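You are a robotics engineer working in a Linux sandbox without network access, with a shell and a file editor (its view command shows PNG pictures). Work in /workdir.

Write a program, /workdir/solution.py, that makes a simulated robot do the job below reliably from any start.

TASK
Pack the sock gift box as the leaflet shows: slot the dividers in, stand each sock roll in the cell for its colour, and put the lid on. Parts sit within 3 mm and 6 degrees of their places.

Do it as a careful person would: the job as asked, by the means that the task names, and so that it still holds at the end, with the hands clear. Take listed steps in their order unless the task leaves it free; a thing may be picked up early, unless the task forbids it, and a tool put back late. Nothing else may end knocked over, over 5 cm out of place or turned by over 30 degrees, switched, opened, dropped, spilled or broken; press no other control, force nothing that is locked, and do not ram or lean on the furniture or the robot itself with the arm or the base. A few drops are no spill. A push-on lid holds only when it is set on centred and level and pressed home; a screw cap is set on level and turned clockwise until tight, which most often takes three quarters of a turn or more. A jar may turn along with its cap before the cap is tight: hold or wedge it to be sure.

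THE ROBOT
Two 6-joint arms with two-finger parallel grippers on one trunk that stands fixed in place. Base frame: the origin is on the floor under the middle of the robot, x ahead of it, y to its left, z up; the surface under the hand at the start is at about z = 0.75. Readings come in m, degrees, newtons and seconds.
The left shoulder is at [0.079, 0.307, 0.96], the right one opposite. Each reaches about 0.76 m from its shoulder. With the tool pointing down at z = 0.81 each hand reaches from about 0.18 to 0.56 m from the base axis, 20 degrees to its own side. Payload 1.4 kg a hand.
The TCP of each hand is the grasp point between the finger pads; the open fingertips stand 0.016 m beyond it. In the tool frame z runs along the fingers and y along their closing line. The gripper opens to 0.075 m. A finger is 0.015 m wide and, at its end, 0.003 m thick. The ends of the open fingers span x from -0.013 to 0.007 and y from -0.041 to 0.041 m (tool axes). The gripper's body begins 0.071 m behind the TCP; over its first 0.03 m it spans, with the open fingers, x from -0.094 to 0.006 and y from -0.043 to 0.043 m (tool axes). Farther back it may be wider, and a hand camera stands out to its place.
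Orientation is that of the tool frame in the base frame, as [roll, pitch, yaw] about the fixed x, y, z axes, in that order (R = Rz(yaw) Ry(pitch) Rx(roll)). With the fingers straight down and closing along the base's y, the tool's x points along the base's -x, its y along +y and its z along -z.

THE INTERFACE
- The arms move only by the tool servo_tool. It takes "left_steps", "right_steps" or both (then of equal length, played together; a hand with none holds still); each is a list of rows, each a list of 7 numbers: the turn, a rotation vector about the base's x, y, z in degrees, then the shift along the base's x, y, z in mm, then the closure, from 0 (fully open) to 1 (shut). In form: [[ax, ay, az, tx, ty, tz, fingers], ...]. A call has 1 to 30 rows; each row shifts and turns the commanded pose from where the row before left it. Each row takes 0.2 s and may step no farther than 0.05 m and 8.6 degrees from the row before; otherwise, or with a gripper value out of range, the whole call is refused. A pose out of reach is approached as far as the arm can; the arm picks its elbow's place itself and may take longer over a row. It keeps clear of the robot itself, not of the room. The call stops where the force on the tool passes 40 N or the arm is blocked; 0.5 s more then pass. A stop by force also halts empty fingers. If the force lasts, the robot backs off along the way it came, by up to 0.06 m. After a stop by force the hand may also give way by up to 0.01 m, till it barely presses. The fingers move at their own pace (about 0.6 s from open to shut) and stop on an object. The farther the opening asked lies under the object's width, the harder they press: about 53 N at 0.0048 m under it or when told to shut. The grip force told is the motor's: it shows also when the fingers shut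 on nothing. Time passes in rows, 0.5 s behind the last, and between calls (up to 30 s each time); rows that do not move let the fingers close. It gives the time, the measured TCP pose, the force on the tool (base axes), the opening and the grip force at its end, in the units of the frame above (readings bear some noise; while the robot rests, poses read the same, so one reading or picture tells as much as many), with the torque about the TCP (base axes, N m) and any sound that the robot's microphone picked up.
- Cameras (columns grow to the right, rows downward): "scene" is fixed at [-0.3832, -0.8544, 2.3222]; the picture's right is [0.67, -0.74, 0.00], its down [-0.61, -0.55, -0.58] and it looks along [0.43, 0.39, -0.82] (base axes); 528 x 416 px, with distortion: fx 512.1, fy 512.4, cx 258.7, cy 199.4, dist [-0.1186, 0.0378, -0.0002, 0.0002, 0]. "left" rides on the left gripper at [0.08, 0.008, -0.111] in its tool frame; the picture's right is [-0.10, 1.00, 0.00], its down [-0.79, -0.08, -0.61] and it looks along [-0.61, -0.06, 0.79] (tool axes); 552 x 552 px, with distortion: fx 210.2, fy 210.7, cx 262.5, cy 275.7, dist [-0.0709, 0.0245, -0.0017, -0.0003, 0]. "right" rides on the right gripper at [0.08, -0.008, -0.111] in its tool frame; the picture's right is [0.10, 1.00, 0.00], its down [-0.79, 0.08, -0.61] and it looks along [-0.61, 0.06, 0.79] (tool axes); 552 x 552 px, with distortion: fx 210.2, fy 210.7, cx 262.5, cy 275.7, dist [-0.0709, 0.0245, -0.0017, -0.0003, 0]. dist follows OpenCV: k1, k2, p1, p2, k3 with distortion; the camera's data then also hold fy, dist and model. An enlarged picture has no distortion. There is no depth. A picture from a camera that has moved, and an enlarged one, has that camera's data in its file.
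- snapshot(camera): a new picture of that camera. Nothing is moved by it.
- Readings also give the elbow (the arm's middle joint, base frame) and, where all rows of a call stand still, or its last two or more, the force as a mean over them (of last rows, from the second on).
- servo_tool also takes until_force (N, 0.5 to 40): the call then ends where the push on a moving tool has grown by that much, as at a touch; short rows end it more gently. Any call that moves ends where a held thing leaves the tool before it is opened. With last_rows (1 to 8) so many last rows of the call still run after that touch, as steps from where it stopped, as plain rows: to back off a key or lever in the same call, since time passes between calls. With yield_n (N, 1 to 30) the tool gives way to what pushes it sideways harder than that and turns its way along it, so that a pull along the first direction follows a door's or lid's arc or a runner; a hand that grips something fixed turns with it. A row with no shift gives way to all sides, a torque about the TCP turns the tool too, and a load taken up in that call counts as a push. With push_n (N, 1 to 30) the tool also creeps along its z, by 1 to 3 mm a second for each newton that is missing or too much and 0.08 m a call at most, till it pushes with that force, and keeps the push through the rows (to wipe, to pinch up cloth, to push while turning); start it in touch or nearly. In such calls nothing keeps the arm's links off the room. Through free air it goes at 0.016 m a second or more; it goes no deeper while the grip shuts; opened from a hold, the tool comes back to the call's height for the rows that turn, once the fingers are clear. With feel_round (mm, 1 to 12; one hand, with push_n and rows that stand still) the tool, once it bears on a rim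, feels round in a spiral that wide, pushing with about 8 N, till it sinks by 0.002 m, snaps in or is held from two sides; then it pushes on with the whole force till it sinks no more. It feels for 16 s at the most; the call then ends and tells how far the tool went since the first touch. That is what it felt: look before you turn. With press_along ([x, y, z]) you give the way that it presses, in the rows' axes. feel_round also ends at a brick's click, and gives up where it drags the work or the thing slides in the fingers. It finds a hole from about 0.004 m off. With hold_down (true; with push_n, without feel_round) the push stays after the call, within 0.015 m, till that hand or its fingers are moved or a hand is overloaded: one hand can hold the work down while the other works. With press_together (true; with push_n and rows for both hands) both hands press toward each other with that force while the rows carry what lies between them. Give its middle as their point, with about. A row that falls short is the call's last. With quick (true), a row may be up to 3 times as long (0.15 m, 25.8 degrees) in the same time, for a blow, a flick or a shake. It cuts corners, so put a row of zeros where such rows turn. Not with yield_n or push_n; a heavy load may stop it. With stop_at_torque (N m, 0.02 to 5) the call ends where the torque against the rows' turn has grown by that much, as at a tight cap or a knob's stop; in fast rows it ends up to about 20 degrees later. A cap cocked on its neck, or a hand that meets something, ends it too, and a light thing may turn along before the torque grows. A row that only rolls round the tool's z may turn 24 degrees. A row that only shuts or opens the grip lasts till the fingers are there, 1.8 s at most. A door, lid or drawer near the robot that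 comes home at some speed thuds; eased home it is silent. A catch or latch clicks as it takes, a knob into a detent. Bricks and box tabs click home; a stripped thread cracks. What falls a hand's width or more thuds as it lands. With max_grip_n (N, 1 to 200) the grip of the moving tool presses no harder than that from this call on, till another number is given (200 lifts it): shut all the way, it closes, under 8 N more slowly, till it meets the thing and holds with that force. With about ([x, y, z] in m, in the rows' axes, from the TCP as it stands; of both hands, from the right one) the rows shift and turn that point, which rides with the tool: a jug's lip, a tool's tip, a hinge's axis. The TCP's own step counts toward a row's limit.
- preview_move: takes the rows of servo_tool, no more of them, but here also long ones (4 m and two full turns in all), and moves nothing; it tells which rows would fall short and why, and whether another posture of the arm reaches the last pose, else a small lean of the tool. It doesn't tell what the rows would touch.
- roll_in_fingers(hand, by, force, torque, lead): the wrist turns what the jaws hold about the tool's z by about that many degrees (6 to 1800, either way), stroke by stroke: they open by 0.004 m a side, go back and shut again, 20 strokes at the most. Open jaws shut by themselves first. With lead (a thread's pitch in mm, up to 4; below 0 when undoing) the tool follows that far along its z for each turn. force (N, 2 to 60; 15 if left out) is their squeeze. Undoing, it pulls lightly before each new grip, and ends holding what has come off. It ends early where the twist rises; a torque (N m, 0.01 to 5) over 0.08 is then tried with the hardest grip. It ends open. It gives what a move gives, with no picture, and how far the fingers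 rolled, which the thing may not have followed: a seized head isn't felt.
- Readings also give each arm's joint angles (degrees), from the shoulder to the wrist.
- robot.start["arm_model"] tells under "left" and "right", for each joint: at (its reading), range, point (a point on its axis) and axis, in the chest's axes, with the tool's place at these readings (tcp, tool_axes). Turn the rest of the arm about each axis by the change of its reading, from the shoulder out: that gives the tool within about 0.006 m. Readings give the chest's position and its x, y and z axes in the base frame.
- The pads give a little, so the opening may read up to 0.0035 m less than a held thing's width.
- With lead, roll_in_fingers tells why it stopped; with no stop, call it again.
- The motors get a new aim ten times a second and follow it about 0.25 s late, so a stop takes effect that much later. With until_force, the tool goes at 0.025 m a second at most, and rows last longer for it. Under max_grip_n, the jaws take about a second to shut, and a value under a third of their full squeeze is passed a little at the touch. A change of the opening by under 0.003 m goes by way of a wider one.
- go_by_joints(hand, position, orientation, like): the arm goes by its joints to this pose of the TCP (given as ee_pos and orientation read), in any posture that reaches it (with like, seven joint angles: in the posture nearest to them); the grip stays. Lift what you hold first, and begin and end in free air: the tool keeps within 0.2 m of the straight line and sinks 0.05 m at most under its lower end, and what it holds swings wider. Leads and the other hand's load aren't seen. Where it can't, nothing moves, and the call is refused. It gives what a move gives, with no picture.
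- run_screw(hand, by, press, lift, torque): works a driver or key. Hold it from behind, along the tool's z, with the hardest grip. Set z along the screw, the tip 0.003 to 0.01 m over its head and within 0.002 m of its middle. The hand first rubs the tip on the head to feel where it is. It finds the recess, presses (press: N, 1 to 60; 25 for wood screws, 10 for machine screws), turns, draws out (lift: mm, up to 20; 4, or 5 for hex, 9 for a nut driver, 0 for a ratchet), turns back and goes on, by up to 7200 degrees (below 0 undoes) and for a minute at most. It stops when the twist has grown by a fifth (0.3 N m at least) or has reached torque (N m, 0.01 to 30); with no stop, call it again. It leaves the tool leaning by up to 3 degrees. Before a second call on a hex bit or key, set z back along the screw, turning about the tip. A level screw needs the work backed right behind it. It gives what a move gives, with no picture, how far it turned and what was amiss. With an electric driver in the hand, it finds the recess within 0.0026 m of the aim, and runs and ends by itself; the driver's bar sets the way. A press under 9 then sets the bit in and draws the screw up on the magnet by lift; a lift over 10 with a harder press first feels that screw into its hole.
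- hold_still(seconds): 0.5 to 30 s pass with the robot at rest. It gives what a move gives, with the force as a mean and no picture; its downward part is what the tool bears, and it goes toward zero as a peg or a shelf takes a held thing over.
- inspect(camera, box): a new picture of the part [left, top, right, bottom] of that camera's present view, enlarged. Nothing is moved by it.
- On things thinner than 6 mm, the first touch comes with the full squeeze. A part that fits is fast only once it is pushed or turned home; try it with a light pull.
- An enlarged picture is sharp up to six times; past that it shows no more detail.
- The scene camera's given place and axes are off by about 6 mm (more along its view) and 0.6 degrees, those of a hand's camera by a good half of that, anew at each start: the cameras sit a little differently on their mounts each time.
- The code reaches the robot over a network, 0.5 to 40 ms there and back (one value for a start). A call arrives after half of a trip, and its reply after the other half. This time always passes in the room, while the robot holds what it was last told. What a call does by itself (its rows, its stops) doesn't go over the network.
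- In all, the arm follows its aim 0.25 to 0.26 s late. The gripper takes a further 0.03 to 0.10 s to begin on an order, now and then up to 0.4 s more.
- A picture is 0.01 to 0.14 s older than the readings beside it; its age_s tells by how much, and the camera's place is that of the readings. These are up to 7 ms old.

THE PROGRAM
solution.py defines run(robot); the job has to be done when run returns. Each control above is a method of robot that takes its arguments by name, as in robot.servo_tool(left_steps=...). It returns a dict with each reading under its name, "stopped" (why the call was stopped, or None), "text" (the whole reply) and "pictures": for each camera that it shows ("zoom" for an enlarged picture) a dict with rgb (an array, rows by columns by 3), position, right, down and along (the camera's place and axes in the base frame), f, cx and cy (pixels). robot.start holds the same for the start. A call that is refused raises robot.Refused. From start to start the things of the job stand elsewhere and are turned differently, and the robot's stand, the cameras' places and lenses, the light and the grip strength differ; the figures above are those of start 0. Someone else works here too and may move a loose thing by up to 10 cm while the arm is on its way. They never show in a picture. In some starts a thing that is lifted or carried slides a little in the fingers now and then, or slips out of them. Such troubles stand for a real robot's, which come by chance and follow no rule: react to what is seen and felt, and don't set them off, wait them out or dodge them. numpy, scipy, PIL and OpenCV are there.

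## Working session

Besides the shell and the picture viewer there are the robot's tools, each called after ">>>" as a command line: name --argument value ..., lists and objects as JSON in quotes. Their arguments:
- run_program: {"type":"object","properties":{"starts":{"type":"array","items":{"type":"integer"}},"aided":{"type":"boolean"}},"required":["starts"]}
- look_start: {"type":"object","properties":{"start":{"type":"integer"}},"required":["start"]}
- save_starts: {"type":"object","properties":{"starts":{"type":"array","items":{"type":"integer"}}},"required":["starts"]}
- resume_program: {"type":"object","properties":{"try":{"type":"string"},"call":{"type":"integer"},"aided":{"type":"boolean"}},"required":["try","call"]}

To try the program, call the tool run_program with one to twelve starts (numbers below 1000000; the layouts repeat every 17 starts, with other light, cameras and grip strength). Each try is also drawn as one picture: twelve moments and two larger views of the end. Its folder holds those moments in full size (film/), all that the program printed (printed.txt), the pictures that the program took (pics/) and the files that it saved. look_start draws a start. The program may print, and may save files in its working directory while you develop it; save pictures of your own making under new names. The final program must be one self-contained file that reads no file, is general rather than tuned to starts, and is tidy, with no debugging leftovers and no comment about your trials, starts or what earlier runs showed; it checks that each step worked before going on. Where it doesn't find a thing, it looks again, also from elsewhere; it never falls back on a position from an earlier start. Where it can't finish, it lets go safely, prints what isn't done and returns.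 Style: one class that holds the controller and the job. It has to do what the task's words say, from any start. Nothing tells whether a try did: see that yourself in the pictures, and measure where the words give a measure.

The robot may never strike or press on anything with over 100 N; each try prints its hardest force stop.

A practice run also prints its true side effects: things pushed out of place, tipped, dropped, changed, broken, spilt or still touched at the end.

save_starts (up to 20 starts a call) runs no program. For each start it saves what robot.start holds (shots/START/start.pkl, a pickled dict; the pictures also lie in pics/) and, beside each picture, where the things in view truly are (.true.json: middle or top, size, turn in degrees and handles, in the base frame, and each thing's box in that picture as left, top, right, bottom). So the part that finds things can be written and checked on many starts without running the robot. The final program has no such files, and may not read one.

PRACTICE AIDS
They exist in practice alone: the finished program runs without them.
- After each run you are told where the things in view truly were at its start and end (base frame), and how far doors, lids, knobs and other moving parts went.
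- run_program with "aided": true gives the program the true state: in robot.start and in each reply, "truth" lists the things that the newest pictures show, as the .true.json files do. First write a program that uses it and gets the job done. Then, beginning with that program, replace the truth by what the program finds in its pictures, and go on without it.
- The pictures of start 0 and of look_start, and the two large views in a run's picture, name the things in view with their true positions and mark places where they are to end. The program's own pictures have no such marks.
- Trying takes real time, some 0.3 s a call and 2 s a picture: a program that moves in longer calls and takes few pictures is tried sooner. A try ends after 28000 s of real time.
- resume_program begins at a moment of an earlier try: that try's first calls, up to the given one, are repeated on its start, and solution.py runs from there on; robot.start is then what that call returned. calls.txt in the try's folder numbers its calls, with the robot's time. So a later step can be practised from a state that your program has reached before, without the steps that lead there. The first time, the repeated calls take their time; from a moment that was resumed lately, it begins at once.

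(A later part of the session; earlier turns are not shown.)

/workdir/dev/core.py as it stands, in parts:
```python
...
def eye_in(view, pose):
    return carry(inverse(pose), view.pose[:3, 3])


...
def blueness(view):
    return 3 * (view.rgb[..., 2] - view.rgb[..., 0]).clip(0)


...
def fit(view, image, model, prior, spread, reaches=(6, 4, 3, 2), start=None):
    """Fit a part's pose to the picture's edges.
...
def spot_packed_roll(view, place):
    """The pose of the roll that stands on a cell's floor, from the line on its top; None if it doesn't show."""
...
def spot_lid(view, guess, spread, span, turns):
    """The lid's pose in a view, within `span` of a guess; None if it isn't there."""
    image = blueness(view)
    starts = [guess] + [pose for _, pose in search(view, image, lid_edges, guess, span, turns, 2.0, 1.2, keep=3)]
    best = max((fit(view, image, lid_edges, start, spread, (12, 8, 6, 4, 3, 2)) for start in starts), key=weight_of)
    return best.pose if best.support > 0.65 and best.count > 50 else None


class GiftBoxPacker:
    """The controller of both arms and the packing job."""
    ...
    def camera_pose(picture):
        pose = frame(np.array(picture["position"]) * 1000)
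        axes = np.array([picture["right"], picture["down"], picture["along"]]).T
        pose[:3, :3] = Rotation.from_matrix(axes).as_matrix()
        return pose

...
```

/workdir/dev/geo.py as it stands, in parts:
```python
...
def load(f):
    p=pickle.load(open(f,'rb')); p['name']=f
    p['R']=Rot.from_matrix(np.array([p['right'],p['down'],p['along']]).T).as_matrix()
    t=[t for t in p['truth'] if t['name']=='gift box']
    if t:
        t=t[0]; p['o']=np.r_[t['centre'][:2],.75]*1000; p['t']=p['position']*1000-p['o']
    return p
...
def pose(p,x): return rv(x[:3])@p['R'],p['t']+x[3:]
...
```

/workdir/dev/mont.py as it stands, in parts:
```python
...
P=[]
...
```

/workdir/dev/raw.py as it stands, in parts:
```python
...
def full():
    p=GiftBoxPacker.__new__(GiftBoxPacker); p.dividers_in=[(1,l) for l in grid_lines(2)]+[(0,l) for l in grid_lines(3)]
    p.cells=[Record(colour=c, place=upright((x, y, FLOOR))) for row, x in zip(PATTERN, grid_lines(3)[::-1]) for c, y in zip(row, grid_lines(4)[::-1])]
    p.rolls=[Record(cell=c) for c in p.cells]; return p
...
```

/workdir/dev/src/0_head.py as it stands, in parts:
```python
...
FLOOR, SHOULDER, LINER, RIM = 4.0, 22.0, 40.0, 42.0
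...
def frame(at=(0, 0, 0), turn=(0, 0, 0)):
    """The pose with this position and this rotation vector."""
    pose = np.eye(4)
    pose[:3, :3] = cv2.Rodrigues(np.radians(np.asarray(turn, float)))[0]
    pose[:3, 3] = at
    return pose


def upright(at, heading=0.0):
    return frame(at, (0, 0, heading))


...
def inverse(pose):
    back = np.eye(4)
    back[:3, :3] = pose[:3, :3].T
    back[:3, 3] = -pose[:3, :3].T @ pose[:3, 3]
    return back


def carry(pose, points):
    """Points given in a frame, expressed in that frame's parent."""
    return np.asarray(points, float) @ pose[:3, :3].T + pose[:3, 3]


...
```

>>> run_program --starts '[2001,2002,2003,2004,2005,2006,2007,2008,2009,2010,2011,2012]'

```text
start 2001: the program ran to its end; ended at 809 s after 770 calls; force stops 0; side effects: none; picture: runs/025_start2001/film.png
truly, at the start (base frame, m): gift box middle [0.39, -0.15, 0.771], turned -90.0 degrees; long divider middle [0.44, -0.465, 0.772], turned -90.0 degrees; long divider middle [0.48, -0.465, 0.772], turned -90.0 degrees; short divider middle [0.32, -0.465, 0.772], turned -90.0 degrees; short divider middle [0.36, -0.465, 0.772], turned -90.0 degrees; short divider middle [0.4, -0.465, 0.772], turned -90.0 degrees; pink sock roll middle [0.4, 0.063, 0.78], turned -90.0 degrees; yellow sock roll middle [0.329, 0.131, 0.78], turned -53.0 degrees; green sock roll middle [0.473, 0.252, 0.78], turned 0.0 degrees; red sock roll middle [0.269, 0.283, 0.778], turned 4.0 degrees; blue sock roll middle [0.4, 0.199, 0.78], turned 58.0 degrees; grey sock roll middle [0.471, 0.063, 0.78], turned 95.0 degrees; grey sock roll middle [0.611, 0.027, 0.776], turned -19.0 degrees; blue sock roll middle [0.398, 0.367, 0.776], turned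 16.0 degrees; red sock roll middle [0.32, 0.22, 0.78], turned -70.0 degrees; green sock roll middle [0.4, 0.131, 0.78], turned -117.0 degrees
truly, at the end (base frame, m): gift box middle [0.391, -0.149, 0.771], turned -90.0 degrees; long divider middle [0.417, -0.149, 0.772], turned 90.0 degrees; long divider middle [0.366, -0.149, 0.772], turned 90.0 degrees; short divider middle [0.391, -0.149, 0.772], turned 0.0 degrees; short divider middle [0.39, -0.2, 0.772], turned 0.0 degrees; short divider middle [0.391, -0.098, 0.772], turned 0.0 degrees; pink sock roll middle [0.34, -0.227, 0.78], turned -122.0 degrees; yellow sock roll middle [0.34, -0.174, 0.78], turned -71.0 degrees; green sock roll middle [0.442, -0.174, 0.78], turned -45.0 degrees; red sock roll middle [0.34, -0.071, 0.78], turned -106.0 degrees; blue sock roll middle [0.392, -0.072, 0.78], turned 26.0 degrees; grey sock roll middle [0.391, -0.175, 0.78], turned 79.0 degrees; grey sock roll middle [0.392, -0.123, 0.78], turned -35.0 degrees; blue sock roll middle [0.391, -0.226, 0.78], turned -43.0 degrees; red sock roll middle [0.442, -0.226, 0.78], turned -122.0 degrees; green sock roll middle [0.341, -0.123, 0.78], turned -137.0 degrees
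The gift box is packed and closed.

start 2002: the program ran to its end; ended at 870 s after 830 calls; force stops 0; side effects: none; picture: runs/025_start2002/film.png
truly, at the start (base frame, m): gift box middle [0.49, -0.15, 0.771], turned -90.0 degrees; long divider middle [0.54, -0.465, 0.772], turned -90.0 degrees; long divider middle [0.58, -0.465, 0.772], turned -90.0 degrees; short divider middle [0.42, -0.465, 0.772], turned -90.0 degrees; short divider middle [0.46, -0.465, 0.772], turned -90.0 degrees; short divider middle [0.5, -0.465, 0.772], turned -90.0 degrees; pink sock roll middle [0.5, 0.063, 0.78], turned -90.0 degrees; yellow sock roll middle [0.429, 0.131, 0.78], turned -53.0 degrees; green sock roll middle [0.571, 0.199, 0.78], turned -16.0 degrees; red sock roll middle [0.497, 0.251, 0.78], turned -108.0 degrees; blue sock roll middle [0.379, 0.366, 0.776], turned -115.0 degrees; grey sock roll middle [0.571, 0.063, 0.78], turned 95.0 degrees; grey sock roll middle [0.429, 0.063, 0.78], turned 132.0 degrees; blue sock roll middle [0.571, 0.267, 0.78], turned 169.0 degrees; red sock roll middle [0.429, 0.199, 0.78], turned -154.0 degrees; green sock roll middle [0.741, 0.009, 0.776], turned 110.0 degrees
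truly, at the end (base frame, m): gift box middle [0.489, -0.146, 0.771], turned -90.0 degrees; long divider middle [0.464, -0.146, 0.772], turned 90.0 degrees; long divider middle [0.515, -0.146, 0.772], turned 90.0 degrees; short divider middle [0.49, -0.146, 0.772], turned 0.0 degrees; short divider middle [0.489, -0.095, 0.772], turned 0.0 degrees; short divider middle [0.49, -0.197, 0.772], turned 0.0 degrees; pink sock roll middle [0.439, -0.223, 0.78], turned -119.0 degrees; yellow sock roll middle [0.439, -0.171, 0.78], turned -70.0 degrees; green sock roll middle [0.54, -0.17, 0.78], turned -49.0 degrees; red sock roll middle [0.438, -0.07, 0.78], turned -146.0 degrees; blue sock roll middle [0.49, -0.069, 0.78], turned -168.0 degrees; grey sock roll middle [0.489, -0.172, 0.78], turned 72.0 degrees; grey sock roll middle [0.489, -0.121, 0.78], turned 121.0 degrees; blue sock roll middle [0.491, -0.223, 0.78], turned 144.0 degrees; red sock roll middle [0.541, -0.222, 0.78], turned 166.0 degrees; green sock roll middle [0.438, -0.12, 0.78], turned 84.0 degrees
The gift box is packed and closed.

start 2003: the program ran to its end; ended at 793 s after 783 calls; force stops 0; side effects: none; picture: runs/025_start2003/film.png
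truly, at the start (base frame, m): gift box middle [0.34, 0.0, 0.771], turned -90.0 degrees; long divider middle [0.39, -0.315, 0.772], turned -90.0 degrees; long divider middle [0.43, -0.315, 0.772], turned -90.0 degrees; short divider middle [0.27, -0.315, 0.772], turned -90.0 degrees; short divider middle [0.31, -0.315, 0.772], turned -90.0 degrees; short divider middle [0.35, -0.315, 0.772], turned -90.0 degrees; pink sock roll middle [0.35, 0.213, 0.78], turned -90.0 degrees; yellow sock roll middle [0.279, 0.281, 0.78], turned -53.0 degrees; green sock roll middle [0.282, 0.425, 0.78], turned 180.0 degrees; red sock roll middle [0.281, 0.355, 0.78], turned -100.0 degrees; blue sock roll middle [0.35, 0.349, 0.78], turned 58.0 degrees; grey sock roll middle [0.578, 0.171, 0.776], turned -47.0 degrees; grey sock roll middle [0.279, 0.213, 0.78], turned 132.0 degrees; blue sock roll middle [0.373, 0.415, 0.78], turned 178.0 degrees; red sock roll middle [0.392, 0.558, 0.776], turned -92.0 degrees; green sock roll middle [0.35, 0.281, 0.78], turned -117.0 degrees
truly, at the end (base frame, m): gift box middle [0.344, -0.001, 0.771], turned -91.0 degrees; long divider middle [0.369, -0.002, 0.772], turned 89.0 degrees; long divider middle [0.318, -0.001, 0.772], turned 89.0 degrees; short divider middle [0.344, -0.001, 0.772], turned -1.0 degrees; short divider middle [0.344, 0.049, 0.772], turned -1.0 degrees; short divider middle [0.343, -0.052, 0.772], turned -1.0 degrees; pink sock roll middle [0.395, 0.075, 0.78], turned -130.0 degrees; yellow sock roll middle [0.291, -0.026, 0.78], turned -162.0 degrees; green sock roll middle [0.292, 0.025, 0.78], turned 81.0 degrees; red sock roll middle [0.394, -0.078, 0.78], turned -162.0 degrees; blue sock roll middle [0.343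, -0.078, 0.78], turned 6.0 degrees; grey sock roll middle [0.344, -0.027, 0.78], turned -81.0 degrees; grey sock roll middle [0.343, 0.024, 0.78], turned 141.0 degrees; blue sock roll middle [0.344, 0.076, 0.78], turned 111.0 degrees; red sock roll middle [0.292, 0.077, 0.78], turned -171.0 degrees; green sock roll middle [0.395, -0.028, 0.78], turned -167.0 degrees
The gift box is packed and closed.

start 2004: the program ran to its end; ended at 809 s after 857 calls; force stops 0; side effects: none; picture: runs/025_start2004/film.png
truly, at the start (base frame, m): gift box middle [0.34, -0.1, 0.771], turned -90.0 degrees; long divider middle [0.39, -0.415, 0.772], turned -90.0 degrees; long divider middle [0.43, -0.415, 0.772], turned -90.0 degrees; short divider middle [0.27, -0.415, 0.772], turned -90.0 degrees; short divider middle [0.31, -0.415, 0.772], turned -90.0 degrees; short divider middle [0.35, -0.415, 0.772], turned -90.0 degrees; pink sock roll middle [0.408, 0.451, 0.776], turned -94.0 degrees; yellow sock roll middle [0.279, 0.181, 0.78], turned -53.0 degrees; green sock roll middle [0.588, 0.06, 0.776], turned -13.0 degrees; red sock roll middle [0.294, 0.385, 0.776], turned -3.0 degrees; blue sock roll middle [0.35, 0.249, 0.78], turned 58.0 degrees; grey sock roll middle [0.381, 0.384, 0.776], turned 76.0 degrees; grey sock roll middle [0.279, 0.113, 0.78], turned 132.0 degrees; blue sock roll middle [0.421, 0.317, 0.78], turned 169.0 degrees; red sock roll middle [0.279, 0.249, 0.78], turned -154.0 degrees; green sock roll middle [0.35, 0.181, 0.78], turned -117.0 degrees
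truly, at the end (base frame, m): gift box middle [0.339, -0.096, 0.771], turned -90.0 degrees; long divider middle [0.365, -0.096, 0.772], turned 90.0 degrees; long divider middle [0.314, -0.097, 0.772], turned 90.0 degrees; short divider middle [0.339, -0.096, 0.772], turned 0.0 degrees; short divider middle [0.34, -0.148, 0.772], turned 0.0 degrees; short divider middle [0.339, -0.045, 0.772], turned 0.0 degrees; pink sock roll middle [0.39, -0.019, 0.78], turned -171.0 degrees; yellow sock roll middle [0.288, -0.122, 0.78], turned -147.0 degrees; green sock roll middle [0.287, -0.071, 0.78], turned -36.0 degrees; red sock roll middle [0.39, -0.173, 0.78], turned -100.0 degrees; blue sock roll middle [0.339, -0.019, 0.78], turned 19.0 degrees; grey sock roll middle [0.34, -0.122, 0.78], turned 16.0 degrees; grey sock roll middle [0.339, -0.07, 0.78], turned 110.0 degrees; blue sock roll middle [0.339, -0.173, 0.78], turned 130.0 degrees; red sock roll middle [0.287, -0.019, 0.78], turned -150.0 degrees; green sock roll middle [0.391, -0.121, 0.78], turned -148.0 degrees
The gift box is packed and closed.

start 2005: the program ran to its end; ended at 781 s after 794 calls; force stops 0; side effects: none; picture: runs/025_start2005/film.png
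truly, at the start (base frame, m): gift box middle [0.34, -0.05, 0.771], turned -90.0 degrees; long divider middle [0.39, -0.365, 0.772], turned -90.0 degrees; long divider middle [0.43, -0.365, 0.772], turned -90.0 degrees; short divider middle [0.27, -0.365, 0.772], turned -90.0 degrees; short divider middle [0.31, -0.365, 0.772], turned -90.0 degrees; short divider middle [0.35, -0.365, 0.772], turned -90.0 degrees; pink sock roll middle [0.35, 0.163, 0.78], turned -90.0 degrees; yellow sock roll middle [0.267, 0.267, 0.781], turned -82.0 degrees; green sock roll middle [0.421, 0.299, 0.78], turned -16.0 degrees; red sock roll middle [0.327, 0.467, 0.776], turned -39.0 degrees; blue sock roll middle [0.418, 0.432, 0.776], turned -164.0 degrees; grey sock roll middle [0.546, 0.103, 0.776], turned 35.0 degrees; grey sock roll middle [0.279, 0.163, 0.78], turned 132.0 degrees; blue sock roll middle [0.421, 0.367, 0.78], turned 169.0 degrees; red sock roll middle [0.242, 0.438, 0.776], turned 30.0 degrees; green sock roll middle [0.35, 0.231, 0.78], turned -117.0 degrees
truly, at the end (base frame, m): gift box middle [0.344, -0.047, 0.771], turned -90.0 degrees; long divider middle [0.37, -0.047, 0.772], turned 90.0 degrees; long divider middle [0.319, -0.047, 0.772], turned 90.0 degrees; short divider middle [0.345, -0.047, 0.772], turned 0.0 degrees; short divider middle [0.344, 0.003, 0.772], turned 0.0 degrees; short divider middle [0.344, -0.099, 0.772], turned 0.0 degrees; pink sock roll middle [0.396, 0.03, 0.78], turned -114.0 degrees; yellow sock roll middle [0.292, -0.073, 0.78], turned -86.0 degrees; green sock roll middle [0.395, -0.074, 0.78], turned -64.0 degrees; red sock roll middle [0.395, -0.124, 0.78], turned -121.0 degrees; blue sock roll middle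 [0.344, 0.03, 0.78], turned 134.0 degrees; grey sock roll middle [0.343, -0.073, 0.78], turned 5.0 degrees; grey sock roll middle [0.344, -0.022, 0.78], turned 111.0 degrees; blue sock roll middle [0.344, -0.124, 0.78], turned 113.0 degrees; red sock roll middle [0.293, 0.029, 0.78], turned -89.0 degrees; green sock roll middle [0.293, -0.022, 0.78], turned -147.0 degrees
The gift box is packed and closed.

start 2006: the program ran to its end; ended at 831 s after 833 calls; force stops 0; side effects: none; picture: runs/025_start2006/film.png
truly, at the start (base frame, m): gift box middle [0.39, -0.2, 0.771], turned -90.0 degrees; long divider middle [0.44, -0.515, 0.772], turned -90.0 degrees; long divider middle [0.48, -0.515, 0.772], turned -90.0 degrees; short divider middle [0.32, -0.515, 0.772], turned -90.0 degrees; short divider middle [0.36, -0.515, 0.772], turned -90.0 degrees; short divider middle [0.4, -0.515, 0.772], turned -90.0 degrees; pink sock roll middle [0.421, 0.015, 0.78], turned -78.0 degrees; yellow sock roll middle [0.368, 0.284, 0.776], turned -113.0 degrees; green sock roll middle [0.462, 0.163, 0.78], turned -4.0 degrees; red sock roll middle [0.288, 0.322, 0.776], turned 135.0 degrees; blue sock roll middle [0.341, 0.144, 0.78], turned -80.0 degrees; grey sock roll middle [0.326, 0.067, 0.78], turned -171.0 degrees; grey sock roll middle [0.28, 0.005, 0.776], turned -35.0 degrees; blue sock roll middle [0.636, -0.021, 0.776], turned 119.0 degrees; red sock roll middle [0.451, 0.346, 0.776], turned -157.0 degrees; green sock roll middle [0.407, 0.082, 0.78], turned -105.0 degrees
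truly, at the end (base frame, m): gift box middle [0.389, -0.201, 0.771], turned -90.0 degrees; long divider middle [0.414, -0.201, 0.772], turned 90.0 degrees; long divider middle [0.363, -0.201, 0.772], turned 90.0 degrees; short divider middle [0.389, -0.252, 0.772], turned 0.0 degrees; short divider middle [0.389, -0.201, 0.772], turned 0.0 degrees; short divider middle [0.388, -0.149, 0.772], turned 0.0 degrees; pink sock roll middle [0.338, -0.277, 0.78], turned -115.0 degrees; yellow sock roll middle [0.439, -0.175, 0.78], turned -163.0 degrees; green sock roll middle [0.337, -0.175, 0.78], turned -35.0 degrees; red sock roll middle [0.338, -0.125, 0.78], turned 32.0 degrees; blue sock roll middle [0.389, -0.277, 0.78], turned -133.0 degrees; grey sock roll middle [0.389, -0.226, 0.78], turned -177.0 degrees; grey sock roll middle [0.388, -0.175, 0.78], turned -46.0 degrees; blue sock roll middle [0.388, -0.124, 0.78], turned 96.0 degrees; red sock roll middle [0.44, -0.277, 0.78], turned 123.0 degrees; green sock roll middle [0.439, -0.228, 0.78], turned -107.0 degrees
The gift box is packed and closed.

start 2007: the program ran to its end; ended at 877 s after 910 calls; force stops 0; side effects: none; picture: runs/025_start2007/film.png
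truly, at the start (base frame, m): gift box middle [0.39, -0.2, 0.771], turned -90.0 degrees; long divider middle [0.44, -0.515, 0.772], turned -90.0 degrees; long divider middle [0.48, -0.515, 0.772], turned -90.0 degrees; short divider middle [0.32, -0.515, 0.772], turned -90.0 degrees; short divider middle [0.36, -0.515, 0.772], turned -90.0 degrees; short divider middle [0.4, -0.515, 0.772], turned -90.0 degrees; pink sock roll middle [0.606, 0.011, 0.776], turned -111.0 degrees; yellow sock roll middle [0.321, 0.084, 0.78], turned -56.0 degrees; green sock roll middle [0.481, 0.189, 0.78], turned 97.0 degrees; red sock roll middle [0.328, 0.22, 0.78], turned 18.0 degrees; blue sock roll middle [0.396, 0.149, 0.78], turned 55.0 degrees; grey sock roll middle [0.46, 0.009, 0.78], turned 92.0 degrees; grey sock roll middle [0.302, -0.041, 0.776], turned 165.0 degrees; blue sock roll middle [0.362, 0.356, 0.776], turned 152.0 degrees; red sock roll middle [0.459, 0.313, 0.776], turned 144.0 degrees; green sock roll middle [0.392, 0.081, 0.78], turned -120.0 degrees
truly, at the end (base frame, m): gift box middle [0.389, -0.202, 0.771], turned -90.0 degrees; long divider middle [0.415, -0.202, 0.772], turned 90.0 degrees; long divider middle [0.364, -0.202, 0.772], turned 90.0 degrees; short divider middle [0.39, -0.253, 0.772], turned 0.0 degrees; short divider middle [0.39, -0.151, 0.772], turned 0.0 degrees; short divider middle [0.39, -0.202, 0.772], turned 0.0 degrees; pink sock roll middle [0.441, -0.125, 0.78], turned -131.0 degrees; yellow sock roll middle [0.339, -0.227, 0.78], turned -56.0 degrees; green sock roll middle [0.338, -0.176, 0.78], turned 77.0 degrees; red sock roll middle [0.441, -0.279, 0.78], turned -43.0 degrees; blue sock roll middle [0.388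, -0.278, 0.78], turned 4.0 degrees; grey sock roll middle [0.39, -0.227, 0.78], turned 81.0 degrees; grey sock roll middle [0.391, -0.176, 0.78], turned 158.0 degrees; blue sock roll middle [0.39, -0.124, 0.78], turned 95.0 degrees; red sock roll middle [0.338, -0.125, 0.78], turned 94.0 degrees; green sock roll middle [0.441, -0.228, 0.78], turned -124.0 degrees
The gift box is packed and closed.

start 2008: the program ran to its end; ended at 943 s after 957 calls; force stops 0; side effects: none; picture: runs/025_start2008/film.png
truly, at the start (base frame, m): gift box middle [0.49, -0.1, 0.771], turned -90.0 degrees; long divider middle [0.54, -0.415, 0.772], turned -90.0 degrees; long divider middle [0.58, -0.415, 0.772], turned -90.0 degrees; short divider middle [0.42, -0.415, 0.772], turned -90.0 degrees; short divider middle [0.46, -0.415, 0.772], turned -90.0 degrees; short divider middle [0.5, -0.415, 0.772], turned -90.0 degrees; pink sock roll middle [0.5, 0.113, 0.78], turned -90.0 degrees; yellow sock roll middle [0.434, 0.423, 0.776], turned -87.0 degrees; green sock roll middle [0.571, 0.249, 0.78], turned -16.0 degrees; red sock roll middle [0.417, 0.287, 0.781], turned -157.0 degrees; blue sock roll middle [0.5, 0.249, 0.78], turned 58.0 degrees; grey sock roll middle [0.743, 0.061, 0.776], turned -64.0 degrees; grey sock roll middle [0.429, 0.113, 0.78], turned 132.0 degrees; blue sock roll middle [0.571, 0.317, 0.78], turned 169.0 degrees; red sock roll middle [0.552, 0.388, 0.776], turned -56.0 degrees; green sock roll middle [0.5, 0.181, 0.78], turned -117.0 degrees
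truly, at the end (base frame, m): gift box middle [0.488, -0.098, 0.771], turned -90.0 degrees; long divider middle [0.463, -0.098, 0.772], turned 90.0 degrees; long divider middle [0.514, -0.098, 0.772], turned 90.0 degrees; short divider middle [0.488, -0.097, 0.772], turned 0.0 degrees; short divider middle [0.489, -0.148, 0.772], turned 0.0 degrees; short divider middle [0.488, -0.046, 0.772], turned -180.0 degrees; pink sock roll middle [0.539, -0.02, 0.78], turned -111.0 degrees; yellow sock roll middle [0.437, -0.123, 0.78], turned -151.0 degrees; green sock roll middle [0.54, -0.123, 0.78], turned -52.0 degrees; red sock roll middle [0.539, -0.175, 0.78], turned 147.0 degrees; blue sock roll middle [0.487, -0.02, 0.78], turned 27.0 degrees; grey sock roll middle [0.488, -0.072, 0.78], turned -85.0 degrees; grey sock roll middle [0.487, -0.123, 0.78], turned 115.0 degrees; blue sock roll middle [0.489, -0.174, 0.78], turned 120.0 degrees; red sock roll middle [0.436, -0.021, 0.78], turned -105.0 degrees; green sock roll middle [0.437, -0.072, 0.78], turned -156.0 degrees
The gift box is packed and closed.

start 2009: the program ran to its end; ended at 792 s after 777 calls; force stops 0; side effects: none; picture: runs/025_start2009/film.png
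truly, at the start (base frame, m): gift box middle [0.49, -0.05, 0.771], turned -90.0 degrees; long divider middle [0.54, -0.365, 0.772], turned -90.0 degrees; long divider middle [0.58, -0.365, 0.772], turned -90.0 degrees; short divider middle [0.42, -0.365, 0.772], turned -90.0 degrees; short divider middle [0.46, -0.365, 0.772], turned -90.0 degrees; short divider middle [0.5, -0.365, 0.772], turned -90.0 degrees; pink sock roll middle [0.521, 0.165, 0.78], turned -78.0 degrees; yellow sock roll middle [0.438, 0.217, 0.78], turned -41.0 degrees; green sock roll middle [0.567, 0.291, 0.78], turned 19.0 degrees; red sock roll middle [0.424, 0.436, 0.776], turned -72.0 degrees; blue sock roll middle [0.493, 0.298, 0.78], turned 70.0 degrees; grey sock roll middle [0.591, 0.18, 0.78], turned 107.0 degrees; grey sock roll middle [0.376, 0.121, 0.776], turned 105.0 degrees; blue sock roll middle [0.548, 0.379, 0.78], turned -179.0 degrees; red sock roll middle [0.417, 0.318, 0.78], turned 173.0 degrees; green sock roll middle [0.473, 0.375, 0.781], turned 94.0 degrees
truly, at the end (base frame, m): gift box middle [0.493, -0.047, 0.771], turned -90.0 degrees; long divider middle [0.468, -0.047, 0.772], turned 90.0 degrees; long divider middle [0.519, -0.048, 0.772], turned 90.0 degrees; short divider middle [0.493, -0.047, 0.772], turned 180.0 degrees; short divider middle [0.494, 0.004, 0.772], turned 0.0 degrees; short divider middle [0.493, -0.098, 0.772], turned 0.0 degrees; pink sock roll middle [0.441, -0.124, 0.78], turned -110.0 degrees; yellow sock roll middle [0.544, -0.022, 0.78], turned -73.0 degrees; green sock roll middle [0.544, -0.073, 0.78], turned -28.0 degrees; red sock roll middle [0.442, 0.03, 0.78], turned -139.0 degrees; blue sock roll middle [0.492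, -0.124, 0.78], turned 25.0 degrees; grey sock roll middle [0.493, -0.073, 0.78], turned 79.0 degrees; grey sock roll middle [0.493, -0.022, 0.78], turned 87.0 degrees; blue sock roll middle [0.494, 0.029, 0.78], turned 129.0 degrees; red sock roll middle [0.545, -0.124, 0.78], turned 130.0 degrees; green sock roll middle [0.442, -0.022, 0.78], turned 43.0 degrees
The gift box is packed and closed.

start 2010: the program ran to its end; ended at 775 s after 786 calls; force stops 0; side effects: none; picture: runs/025_start2010/film.png
truly, at the start (base frame, m): gift box middle [0.44, -0.1, 0.771], turned -90.0 degrees; long divider middle [0.49, -0.415, 0.772], turned -90.0 degrees; long divider middle [0.53, -0.415, 0.772], turned -90.0 degrees; short divider middle [0.37, -0.415, 0.772], turned -90.0 degrees; short divider middle [0.41, -0.415, 0.772], turned -90.0 degrees; short divider middle [0.45, -0.415, 0.772], turned -90.0 degrees; pink sock roll middle [0.45, 0.113, 0.78], turned -90.0 degrees; yellow sock roll middle [0.379, 0.181, 0.78], turned -53.0 degrees; green sock roll middle [0.4, 0.389, 0.776], turned -56.0 degrees; red sock roll middle [0.545, 0.384, 0.776], turned 105.0 degrees; blue sock roll middle [0.48, 0.387, 0.776], turned -10.0 degrees; grey sock roll middle [0.652, 0.086, 0.776], turned 79.0 degrees; grey sock roll middle [0.379, 0.113, 0.78], turned 132.0 degrees; blue sock roll middle [0.482, 0.248, 0.78], turned 166.0 degrees; red sock roll middle [0.379, 0.249, 0.78], turned -154.0 degrees; green sock roll middle [0.45, 0.181, 0.78], turned -117.0 degrees
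truly, at the end (base frame, m): gift box middle [0.44, -0.096, 0.771], turned -90.0 degrees; long divider middle [0.415, -0.097, 0.772], turned 90.0 degrees; long divider middle [0.466, -0.096, 0.772], turned 90.0 degrees; short divider middle [0.44, -0.096, 0.772], turned 0.0 degrees; short divider middle [0.44, -0.045, 0.772], turned 0.0 degrees; short divider middle [0.441, -0.147, 0.772], turned 0.0 degrees; pink sock roll middle [0.491, -0.02, 0.78], turned -111.0 degrees; yellow sock roll middle [0.389, -0.122, 0.78], turned -84.0 degrees; green sock roll middle [0.389, -0.07, 0.78], turned -119.0 degrees; red sock roll middle [0.389, -0.02, 0.78], turned 52.0 degrees; blue sock roll middle [0.44, -0.019, 0.78], turned -61.0 degrees; grey sock roll middle [0.44, -0.071, 0.78], turned 55.0 degrees; grey sock roll middle [0.44, -0.122, 0.78], turned 114.0 degrees; blue sock roll middle [0.44, -0.173, 0.78], turned 121.0 degrees; red sock roll middle [0.492, -0.173, 0.78], turned 168.0 degrees; green sock roll middle [0.492, -0.122, 0.78], turned -144.0 degrees
The gift box is packed and closed.

start 2011: the program ran to its end; ended at 802 s after 826 calls; force stops 0; side effects: none; picture: runs/025_start2011/film.png
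truly, at the start (base frame, m): gift box middle [0.39, 0.0, 0.771], turned -90.0 degrees; long divider middle [0.44, -0.315, 0.772], turned -90.0 degrees; long divider middle [0.48, -0.315, 0.772], turned -90.0 degrees; short divider middle [0.32, -0.315, 0.772], turned -90.0 degrees; short divider middle [0.36, -0.315, 0.772], turned -90.0 degrees; short divider middle [0.4, -0.315, 0.772], turned -90.0 degrees; pink sock roll middle [0.578, 0.19, 0.776], turned -35.0 degrees; yellow sock roll middle [0.271, 0.289, 0.776], turned -25.0 degrees; green sock roll middle [0.41, 0.536, 0.776], turned -90.0 degrees; red sock roll middle [0.29, 0.486, 0.776], turned -90.0 degrees; blue sock roll middle [0.4, 0.349, 0.78], turned 58.0 degrees; grey sock roll middle [0.471, 0.213, 0.78], turned 95.0 degrees; grey sock roll middle [0.319, 0.15, 0.776], turned 83.0 degrees; blue sock roll middle [0.471, 0.417, 0.78], turned 169.0 degrees; red sock roll middle [0.485, 0.49, 0.776], turned -71.0 degrees; green sock roll middle [0.327, 0.387, 0.78], turned 10.0 degrees
truly, at the end (base frame, m): gift box middle [0.39, 0.004, 0.771], turned -90.0 degrees; long divider middle [0.365, 0.004, 0.772], turned 90.0 degrees; long divider middle [0.416, 0.004, 0.772], turned 91.0 degrees; short divider middle [0.391, -0.047, 0.772], turned 0.0 degrees; short divider middle [0.39, 0.055, 0.772], turned -179.0 degrees; short divider middle [0.39, 0.004, 0.772], turned 0.0 degrees; pink sock roll middle [0.34, -0.074, 0.78], turned -67.0 degrees; yellow sock roll middle [0.339, -0.022, 0.78], turned -21.0 degrees; green sock roll middle [0.338, 0.029, 0.78], turned -169.0 degrees; red sock roll middle [0.339, 0.08, 0.78], turned 160.0 degrees; blue sock roll middle [0.391, -0.074, 0.78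], turned 11.0 degrees; grey sock roll middle [0.391, -0.021, 0.78], turned 61.0 degrees; grey sock roll middle [0.39, 0.029, 0.78], turned 75.0 degrees; blue sock roll middle [0.389, 0.08, 0.78], turned 108.0 degrees; red sock roll middle [0.442, -0.072, 0.78], turned -145.0 degrees; green sock roll middle [0.442, -0.021, 0.78], turned -60.0 degrees
The gift box is packed and closed.

start 2012: the program ran to its end; ended at 1046 s after 1054 calls; force stops 0; side effects: none; picture: runs/025_start2012/film.png
truly, at the start (base frame, m): gift box middle [0.49, -0.15, 0.771], turned -90.0 degrees; long divider middle [0.54, -0.465, 0.772], turned -90.0 degrees; long divider middle [0.58, -0.465, 0.772], turned -90.0 degrees; short divider middle [0.42, -0.465, 0.772], turned -90.0 degrees; short divider middle [0.46, -0.465, 0.772], turned -90.0 degrees; short divider middle [0.5, -0.465, 0.772], turned -90.0 degrees; pink sock roll middle [0.584, 0.399, 0.776], turned 176.0 degrees; yellow sock roll middle [0.429, 0.131, 0.78], turned -53.0 degrees; green sock roll middle [0.501, 0.271, 0.78], turned 150.0 degrees; red sock roll middle [0.429, 0.267, 0.78], turned 21.0 degrees; blue sock roll middle [0.5, 0.199, 0.78], turned 58.0 degrees; grey sock roll middle [0.571, 0.063, 0.78], turned 95.0 degrees; grey sock roll middle [0.376, 0.006, 0.776], turned -167.0 degrees; blue sock roll middle [0.484, 0.34, 0.776], turned 149.0 degrees; red sock roll middle [0.729, 0.029, 0.776], turned 47.0 degrees; green sock roll middle [0.5, 0.131, 0.78], turned -117.0 degrees
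truly, at the end (base frame, m): gift box middle [0.489, -0.15, 0.771], turned -90.0 degrees; long divider middle [0.463, -0.15, 0.772], turned 90.0 degrees; long divider middle [0.514, -0.15, 0.772], turned 90.0 degrees; short divider middle [0.488, -0.149, 0.772], turned 0.0 degrees; short divider middle [0.489, -0.099, 0.772], turned 0.0 degrees; short divider middle [0.489, -0.2, 0.772], turned 0.0 degrees; pink sock roll middle [0.539, -0.073, 0.78], turned 118.0 degrees; yellow sock roll middle [0.437, -0.175, 0.78], turned -81.0 degrees; green sock roll middle [0.438, -0.124, 0.78], turned 106.0 degrees; red sock roll middle [0.54, -0.227, 0.78], turned -39.0 degrees; blue sock roll middle [0.489, -0.073, 0.78], turned 30.0 degrees; grey sock roll middle [0.488, -0.123, 0.78], turned 75.0 degrees; grey sock roll middle [0.489, -0.175, 0.78], turned -174.0 degrees; blue sock roll middle [0.488, -0.226, 0.78], turned 101.0 degrees; red sock roll middle [0.438, -0.073, 0.78], turned 24.0 degrees; green sock roll middle [0.54, -0.175, 0.78], turned -113.0 degrees
The gift box is packed and closed.
```

```bash
cd /workdir; ls runs/025_start2001 runs/025_start2001/film; ls runs/025_start2001/pics | tail -5; cat dev/raw.py; cat dev/mont.py
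```

```text
runs/025_start2001:
calls.txt
film
film.png
pics
printed.txt
solution.py

runs/025_start2001/film:
00_0s.png
01_28s.png
02_73s.png
03_97s.png
04_152s.png
05_191s.png
06_265s.png
07_333s.png
08_458s.png
09_568s.png
10_739s.png
11_809s.png
801_zoom.png
803_zoom.json
803_zoom.png
818_zoom.json
818_zoom.png
"""measure rolls in raw pictures of an unlogged run: raw.py RUN boxx boxy n n .."""
from tools import *
import json
def rawview(r,n):
    f=f'{rundir(r)}/pics/{n:03d}_zoom'; j=json.load(open(f+'.json')); im=cv2.imread(f+'.png')[...,::-1]
    u=np.zeros(im.shape[:2],np.uint8); u[3:-3,3:-3]=1
    return Record(raw=im,rgb=cv2.GaussianBlur(im.astype(np.float32),(0,0),.6),usable=u,pose=GiftBoxPacker.camera_pose(j),focal=j['f'],centre=np.array([j['cx'],j['cy']]))
def full():
    p=GiftBoxPacker.__new__(GiftBoxPacker); p.dividers_in=[(1,l) for l in grid_lines(2)]+[(0,l) for l in grid_lines(3)]
    p.cells=[Record(colour=c, place=upright((x, y, FLOOR))) for row, x in zip(PATTERN, grid_lines(3)[::-1]) for c, y in zip(row, grid_lines(4)[::-1])]
    p.rolls=[Record(cell=c) for c in p.cells]; return p
if __name__=='__main__':
    p=full()
    for n in map(int,sys.argv[4:]):
        v=rawview(sys.argv[1],n); b=p.spot_box(v,upright((float(sys.argv[2]),float(sys.argv[3]),750)),(15,15,10,4,4,5),40,range(-8,9,2))
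        if b is None: print(n,'no box'); continue
        o=[]
        for c in p.cells:
            q=spot_packed_roll(v,b.pose@c.place)
            o.append(c.colour[:3]+('-' if q is None else '(%.1f,%.1f)'%tuple(offset(b.pose@c.place,q@frame((0,0,52)))[:2])))
        print(n,round(b.support,2),*o)
import sys, cv2, numpy as np
out=sys.argv[1]; cols=int(sys.argv[2]); sc=float(sys.argv[3]); fs=sys.argv[4:]
L=[cv2.imread(f) for f in fs]
h=max(a.shape[0] for a in L); w=max(a.shape[1] for a in L)
P=[]
for a,f in zip(L,fs):
    b=np.zeros((h,w,3),np.uint8); b[:a.shape[0],:a.shape[1]]=a
    b=cv2.resize(b,None,fx=sc,fy=sc,interpolation=cv2.INTER_AREA if sc<1 else cv2.INTER_CUBIC)
    cv2.putText(b,f.split('/')[-1][:-4],(3,12),0,0.45,(0,0,255),1); P.append(b)
while len(P)%cols: P.append(np.zeros_like(P[0]))
cv2.imwrite(out,np.vstack([np.hstack(P[i:i+cols]) for i in range(0,len(P),cols)]))
```

View /workdir/runs/025_start2012/film.png

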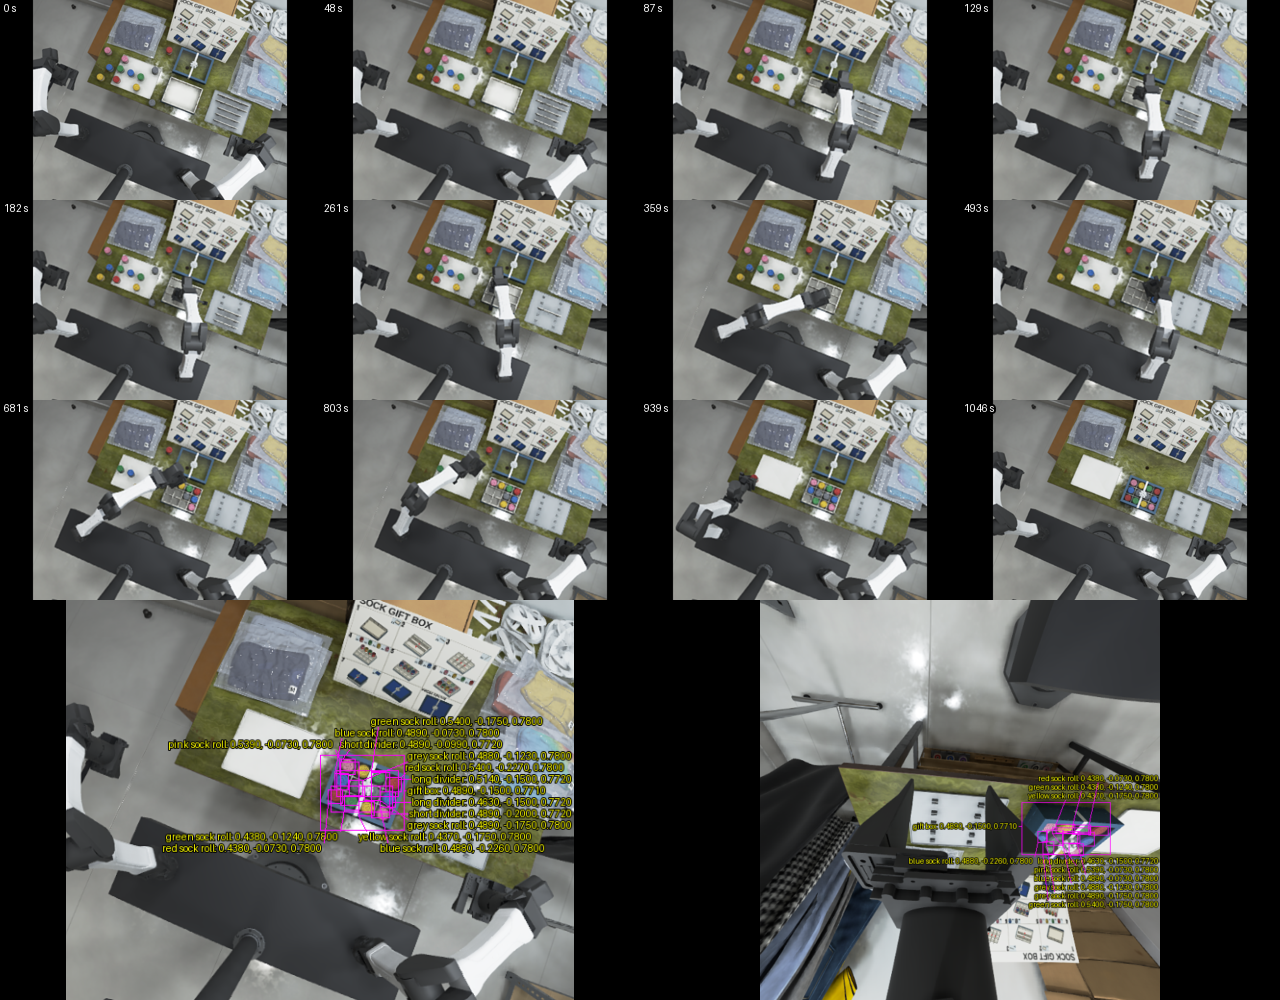

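```bash
cd /workdir/dev && cat > chk.py <<'EOF'
import sys, numpy as np
PAT=(("pink","yellow","green","red"),("blue","grey","grey","blue"),("red","green","yellow","pink"))
ORDER="pink yellow green red blue grey grey blue red green".split()
for line in sys.stdin:
    w=line.split()
    if not w: continue
    v=np.array(w[1:],float); turn=v[0]; P=v[1:].reshape(-1,2); box,div,rolls=P[0],P[1:6],P[6:]
    c=(box+div.sum(0))/6
    a=np.radians(turn); R=np.array([[np.cos(a),-np.sin(a)],[np.sin(a),np.cos(a)]])
    d=[]
    for name,p in zip(ORDER,rolls):
        d.append(min(np.linalg.norm(p-c-R@(x,y)) for row,x in zip(PAT,(51,0,-51)) for n,y in zip(row,(76.5,25.5,-25.5,-76.5)) if n==name))
    e=[min(np.linalg.norm(p-c-R@q) for q in ((25.5,0),(-25.5,0),(0,0),(0,51),(0,-51))) for p in div]
    print(w[0],'rolls',np.round(d,1),'max %.1f'%max(d),'dividers max %.1f'%max(e))
EOF
python3 chk.py <<'EOF'
2001 0 391 -149 417 -149 366 -149 391 -149 390 -200 391 -98 340 -227 340 -174 442 -174 340 -71 392 -72 391 -175 392 -123 391 -226 442 -226 341 -123
2002 0 489 -146 464 -146 515 -146 490 -146 489 -95 490 -197 439 -223 439 -171 540 -170 438 -70 490 -69 489 -172 489 -121 491 -223 541 -222 438 -120
2003 -1 344 -1 369 -2 318 -1 344 -1 344 49 343 -52 395 75 291 -26 292 25 394 -78 343 -78 344 -27 343 24 344 76 292 77 395 -28
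2004 0 339 -96 365 -96 314 -97 339 -96 340 -148 339 -45 390 -19 288 -122 287 -71 390 -173 339 -19 340 -122 339 -70 339 -173 287 -19 391 -121
2005 0 344 -47 370 -47 319 -47 345 -47 344 3 344 -99 396 30 292 -73 395 -74 395 -124 344 30 343 -73 344 -22 344 -124 293 29 293 -22
2006 0 389 -201 414 -201 363 -201 389 -252 389 -201 388 -149 338 -277 439 -175 337 -175 338 -125 389 -277 389 -226 388 -175 388 -124 440 -277 439 -228
2007 0 389 -202 415 -202 364 -202 390 -253 390 -151 390 -202 441 -125 339 -227 338 -176 441 -279 388 -278 390 -227 391 -176 390 -124 338 -125 441 -228
2008 0 488 -98 463 -98 514 -98 488 -97 489 -148 488 -46 539 -20 437 -123 540 -123 539 -175 487 -20 488 -72 487 -123 489 -174 436 -21 437 -72
2009 0 493 -47 468 -47 519 -48 493 -47 494 4 493 -98 441 -124 544 -22 544 -73 442 30 492 -124 493 -73 493 -22 494 29 545 -124 442 -22
2010 0 440 -96 415 -97 466 -96 440 -96 440 -45 441 -147 491 -20 389 -122 389 -70 389 -20 440 -19 440 -71 440 -122 440 -173 492 -173 492 -122
2011 0.4 390 4 365 4 416 4 391 -47 390 55 390 4 340 -74 339 -22 338 29 339 80 391 -74 391 -21 390 29 389 80 442 -72 442 -21
2012 0 489 -150 463 -150 514 -150 488 -149 489 -99 489 -200 539 -73 437 -175 438 -124 540 -227 489 -73 488 -123 489 -175 488 -226 438 -73 540 -175
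EOF
cd /workdir; python3 dev/mont.py dev/a.png 4 0.5 $(for d in runs/025_*; do ls $d/pics/*_zoom.png | sort -V | tail -1; done)
```

```text
2001 rolls [1.5 0.5 0.5 1.5 1.1 0.5 1.1 0.5 0.5 1.1] max 1.5 dividers max 1.0
2002 rolls [0.7 0.7 1.6 0.7 0.7 0.7 0.7 1.6 0.7 0.7] max 1.6 dividers max 0.5
2003 rolls [1.2 1.2 1.1 1.  0.7 0.8 1.1 1.3 2.2 0.8] max 2.2 dividers max 0.9
2004 rolls [0.9 0.4 1.3 0.4 0.9 0.7 0.9 0.4 1.6 1.1] max 1.6 dividers max 0.9
2005 rolls [1.1 1.3 1.2 0.4 0.9 1.3 0.4 0.4 0.4 0.4] max 1.3 dividers max 0.7
2006 rolls [0.5 0.7 0.7 0.7 0.5 0.5 0.7 0.7 0.5 1.8] max 1.8 dividers max 1.1
2007 rolls [0.6 0.6 0.8 0.6 1.7 0.6 1.4 1.5 0.8 0.6] max 1.7 dividers max 0.3
2008 rolls [1.1 0.3 0.7 1.1 1.7 0.3 1.3 0.7 1.3 0.3] max 1.7 dividers max 0.8
2009 rolls [1.4 0.5 0.5 0.7 1.4 0.5 0.5 0.7 0.7 0.5] max 1.4 dividers max 0.8
2010 rolls [0.5 0.5 0.7 0.5 0.7 0.5 0.5 0.5 0.7 0.7] max 0.7 dividers max 0.8
2011 rolls [1.2 0.5 1.2 0.2 1.5 0.7 0.5 0.9 0.2 0.5] max 1.5 dividers max 0.3
2012 rolls [0.7 0.7 0.4 0.9 0.4 1.3 0.4 0.7 0.4 0.4] max 1.3 dividers max 0.9
```

View /workdir/dev/a.png

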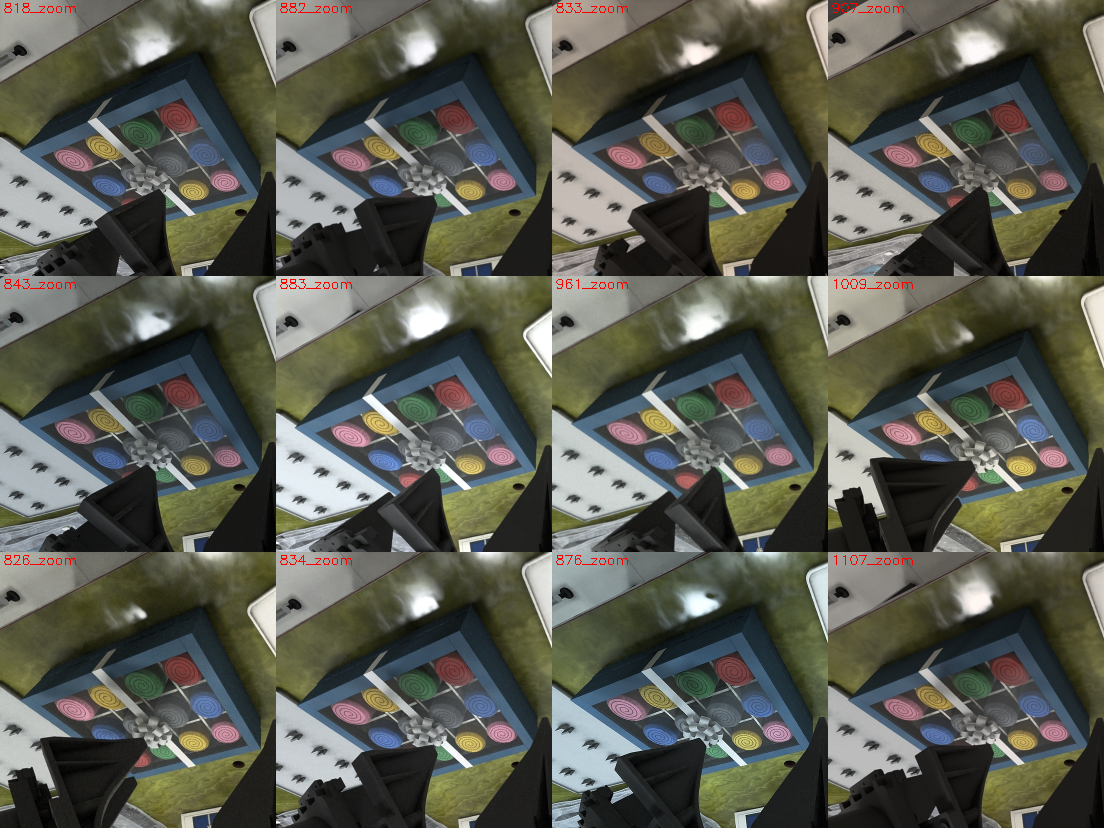

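```bash
cd /workdir/dev && cat > last.py <<'EOF'
"""last picture of an unlogged run: rolls through the window relative to the lid; lid height from the rolls' tops"""
from raw import *
import glob, re
from scipy.optimize import least_squares
p=full()
for d in sorted(glob.glob(f'/workdir/runs/{sys.argv[1]}_*')):
    f=sorted(glob.glob(d+'/pics/*_zoom.png'),key=lambda s:int(re.findall(r'(\d+)_zoom',s)[0]))[-1][:-4]
    j=json.load(open(f+'.json')); im=cv2.imread(f+'.png')[...,::-1]
    u=np.zeros(im.shape[:2],np.uint8); u[3:-3,3:-3]=1
    v=Record(rgb=cv2.GaussianBlur(im.astype(np.float32),(0,0),.6),usable=u,pose=GiftBoxPacker.camera_pose(j),focal=j['f'],centre=np.array([j['cx'],j['cy']]))
    e=v.pose[:3,3]; a=v.pose[:3,2]; g=e+a*(812-e[2])/a[2]
    lid=spot_lid(v,upright((g[0],g[1],772)),(15,15,10,5,5,5),120,range(-12,13,2))
    if lid is None: print(d[-4:],'no lid'); continue
    lid=fit(v,blueness(v),lid_edges,lid,(30,30,30,10,10,10),(4,3,2)).pose
    box=lid@frame((0,0,-SHOULDER)); got=[]
    for c in p.cells:
        q=spot_packed_roll(v,box@c.place)
        if q is not None: got.append((c,carry(inverse(box)@q,(0,0,52))))
    eye=eye_in(v,box)
    def at(z): return np.array([(eye+(t-eye)*(56+z-eye[2])/(t[2]-eye[2]))[:2]-c.place[:2,3] for c,t in got])
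    z=least_squares(lambda x: at(x[0]).ravel(),[0.]).x[0] if got else 0
    print(d[-4:],'lid above seat %.1f'%-z,*['%s%+d %.1f'%(c.colour[:3],np.sign(c.place[0,3]),np.linalg.norm(m)) for (c,_),m in zip(got,at(0))])
EOF
python3 last.py 025
```

```text
2001 lid above seat 1.2 pin+1 1.8 yel+1 1.9 blu+0 1.6 gre+0 1.6 blu+0 1.2 red-1 2.5 gre-1 1.0 yel-1 1.4 pin-1 1.3
2002 lid above seat 1.2 pin+1 2.4 yel+1 0.8 blu+0 1.8 gre+0 1.5 blu+0 1.0 red-1 1.4 gre-1 2.5 yel-1 1.6 pin-1 1.0
2003 lid above seat 0.5 pin+1 1.3 yel+1 1.3 blu+0 1.2 gre+0 1.2 blu+0 1.0 red-1 2.0 gre-1 1.1 yel-1 1.9 pin-1 0.1
2004 no lid
2005 no lid
2006 no lid
2007 no lid
2008 lid above seat 0.8 pin+1 1.5 yel+1 1.5 gre+1 0.5 blu+0 2.5 gre+0 1.0 red-1 1.7 gre-1 1.2 yel-1 0.8 pin-1 1.6
2009 lid above seat 1.3 pin+1 2.4 yel+1 2.3 blu+0 1.5 gre+0 2.0 red-1 2.1 gre-1 1.8 yel-1 2.3 pin-1 1.5
2010 lid above seat 1.2 pin+1 1.3 yel+1 1.1 blu+0 1.7 gre+0 2.0 blu+0 2.2 red-1 1.1 gre-1 1.5 yel-1 2.0 pin-1 1.2
2011 no lid
2012 no lid
```

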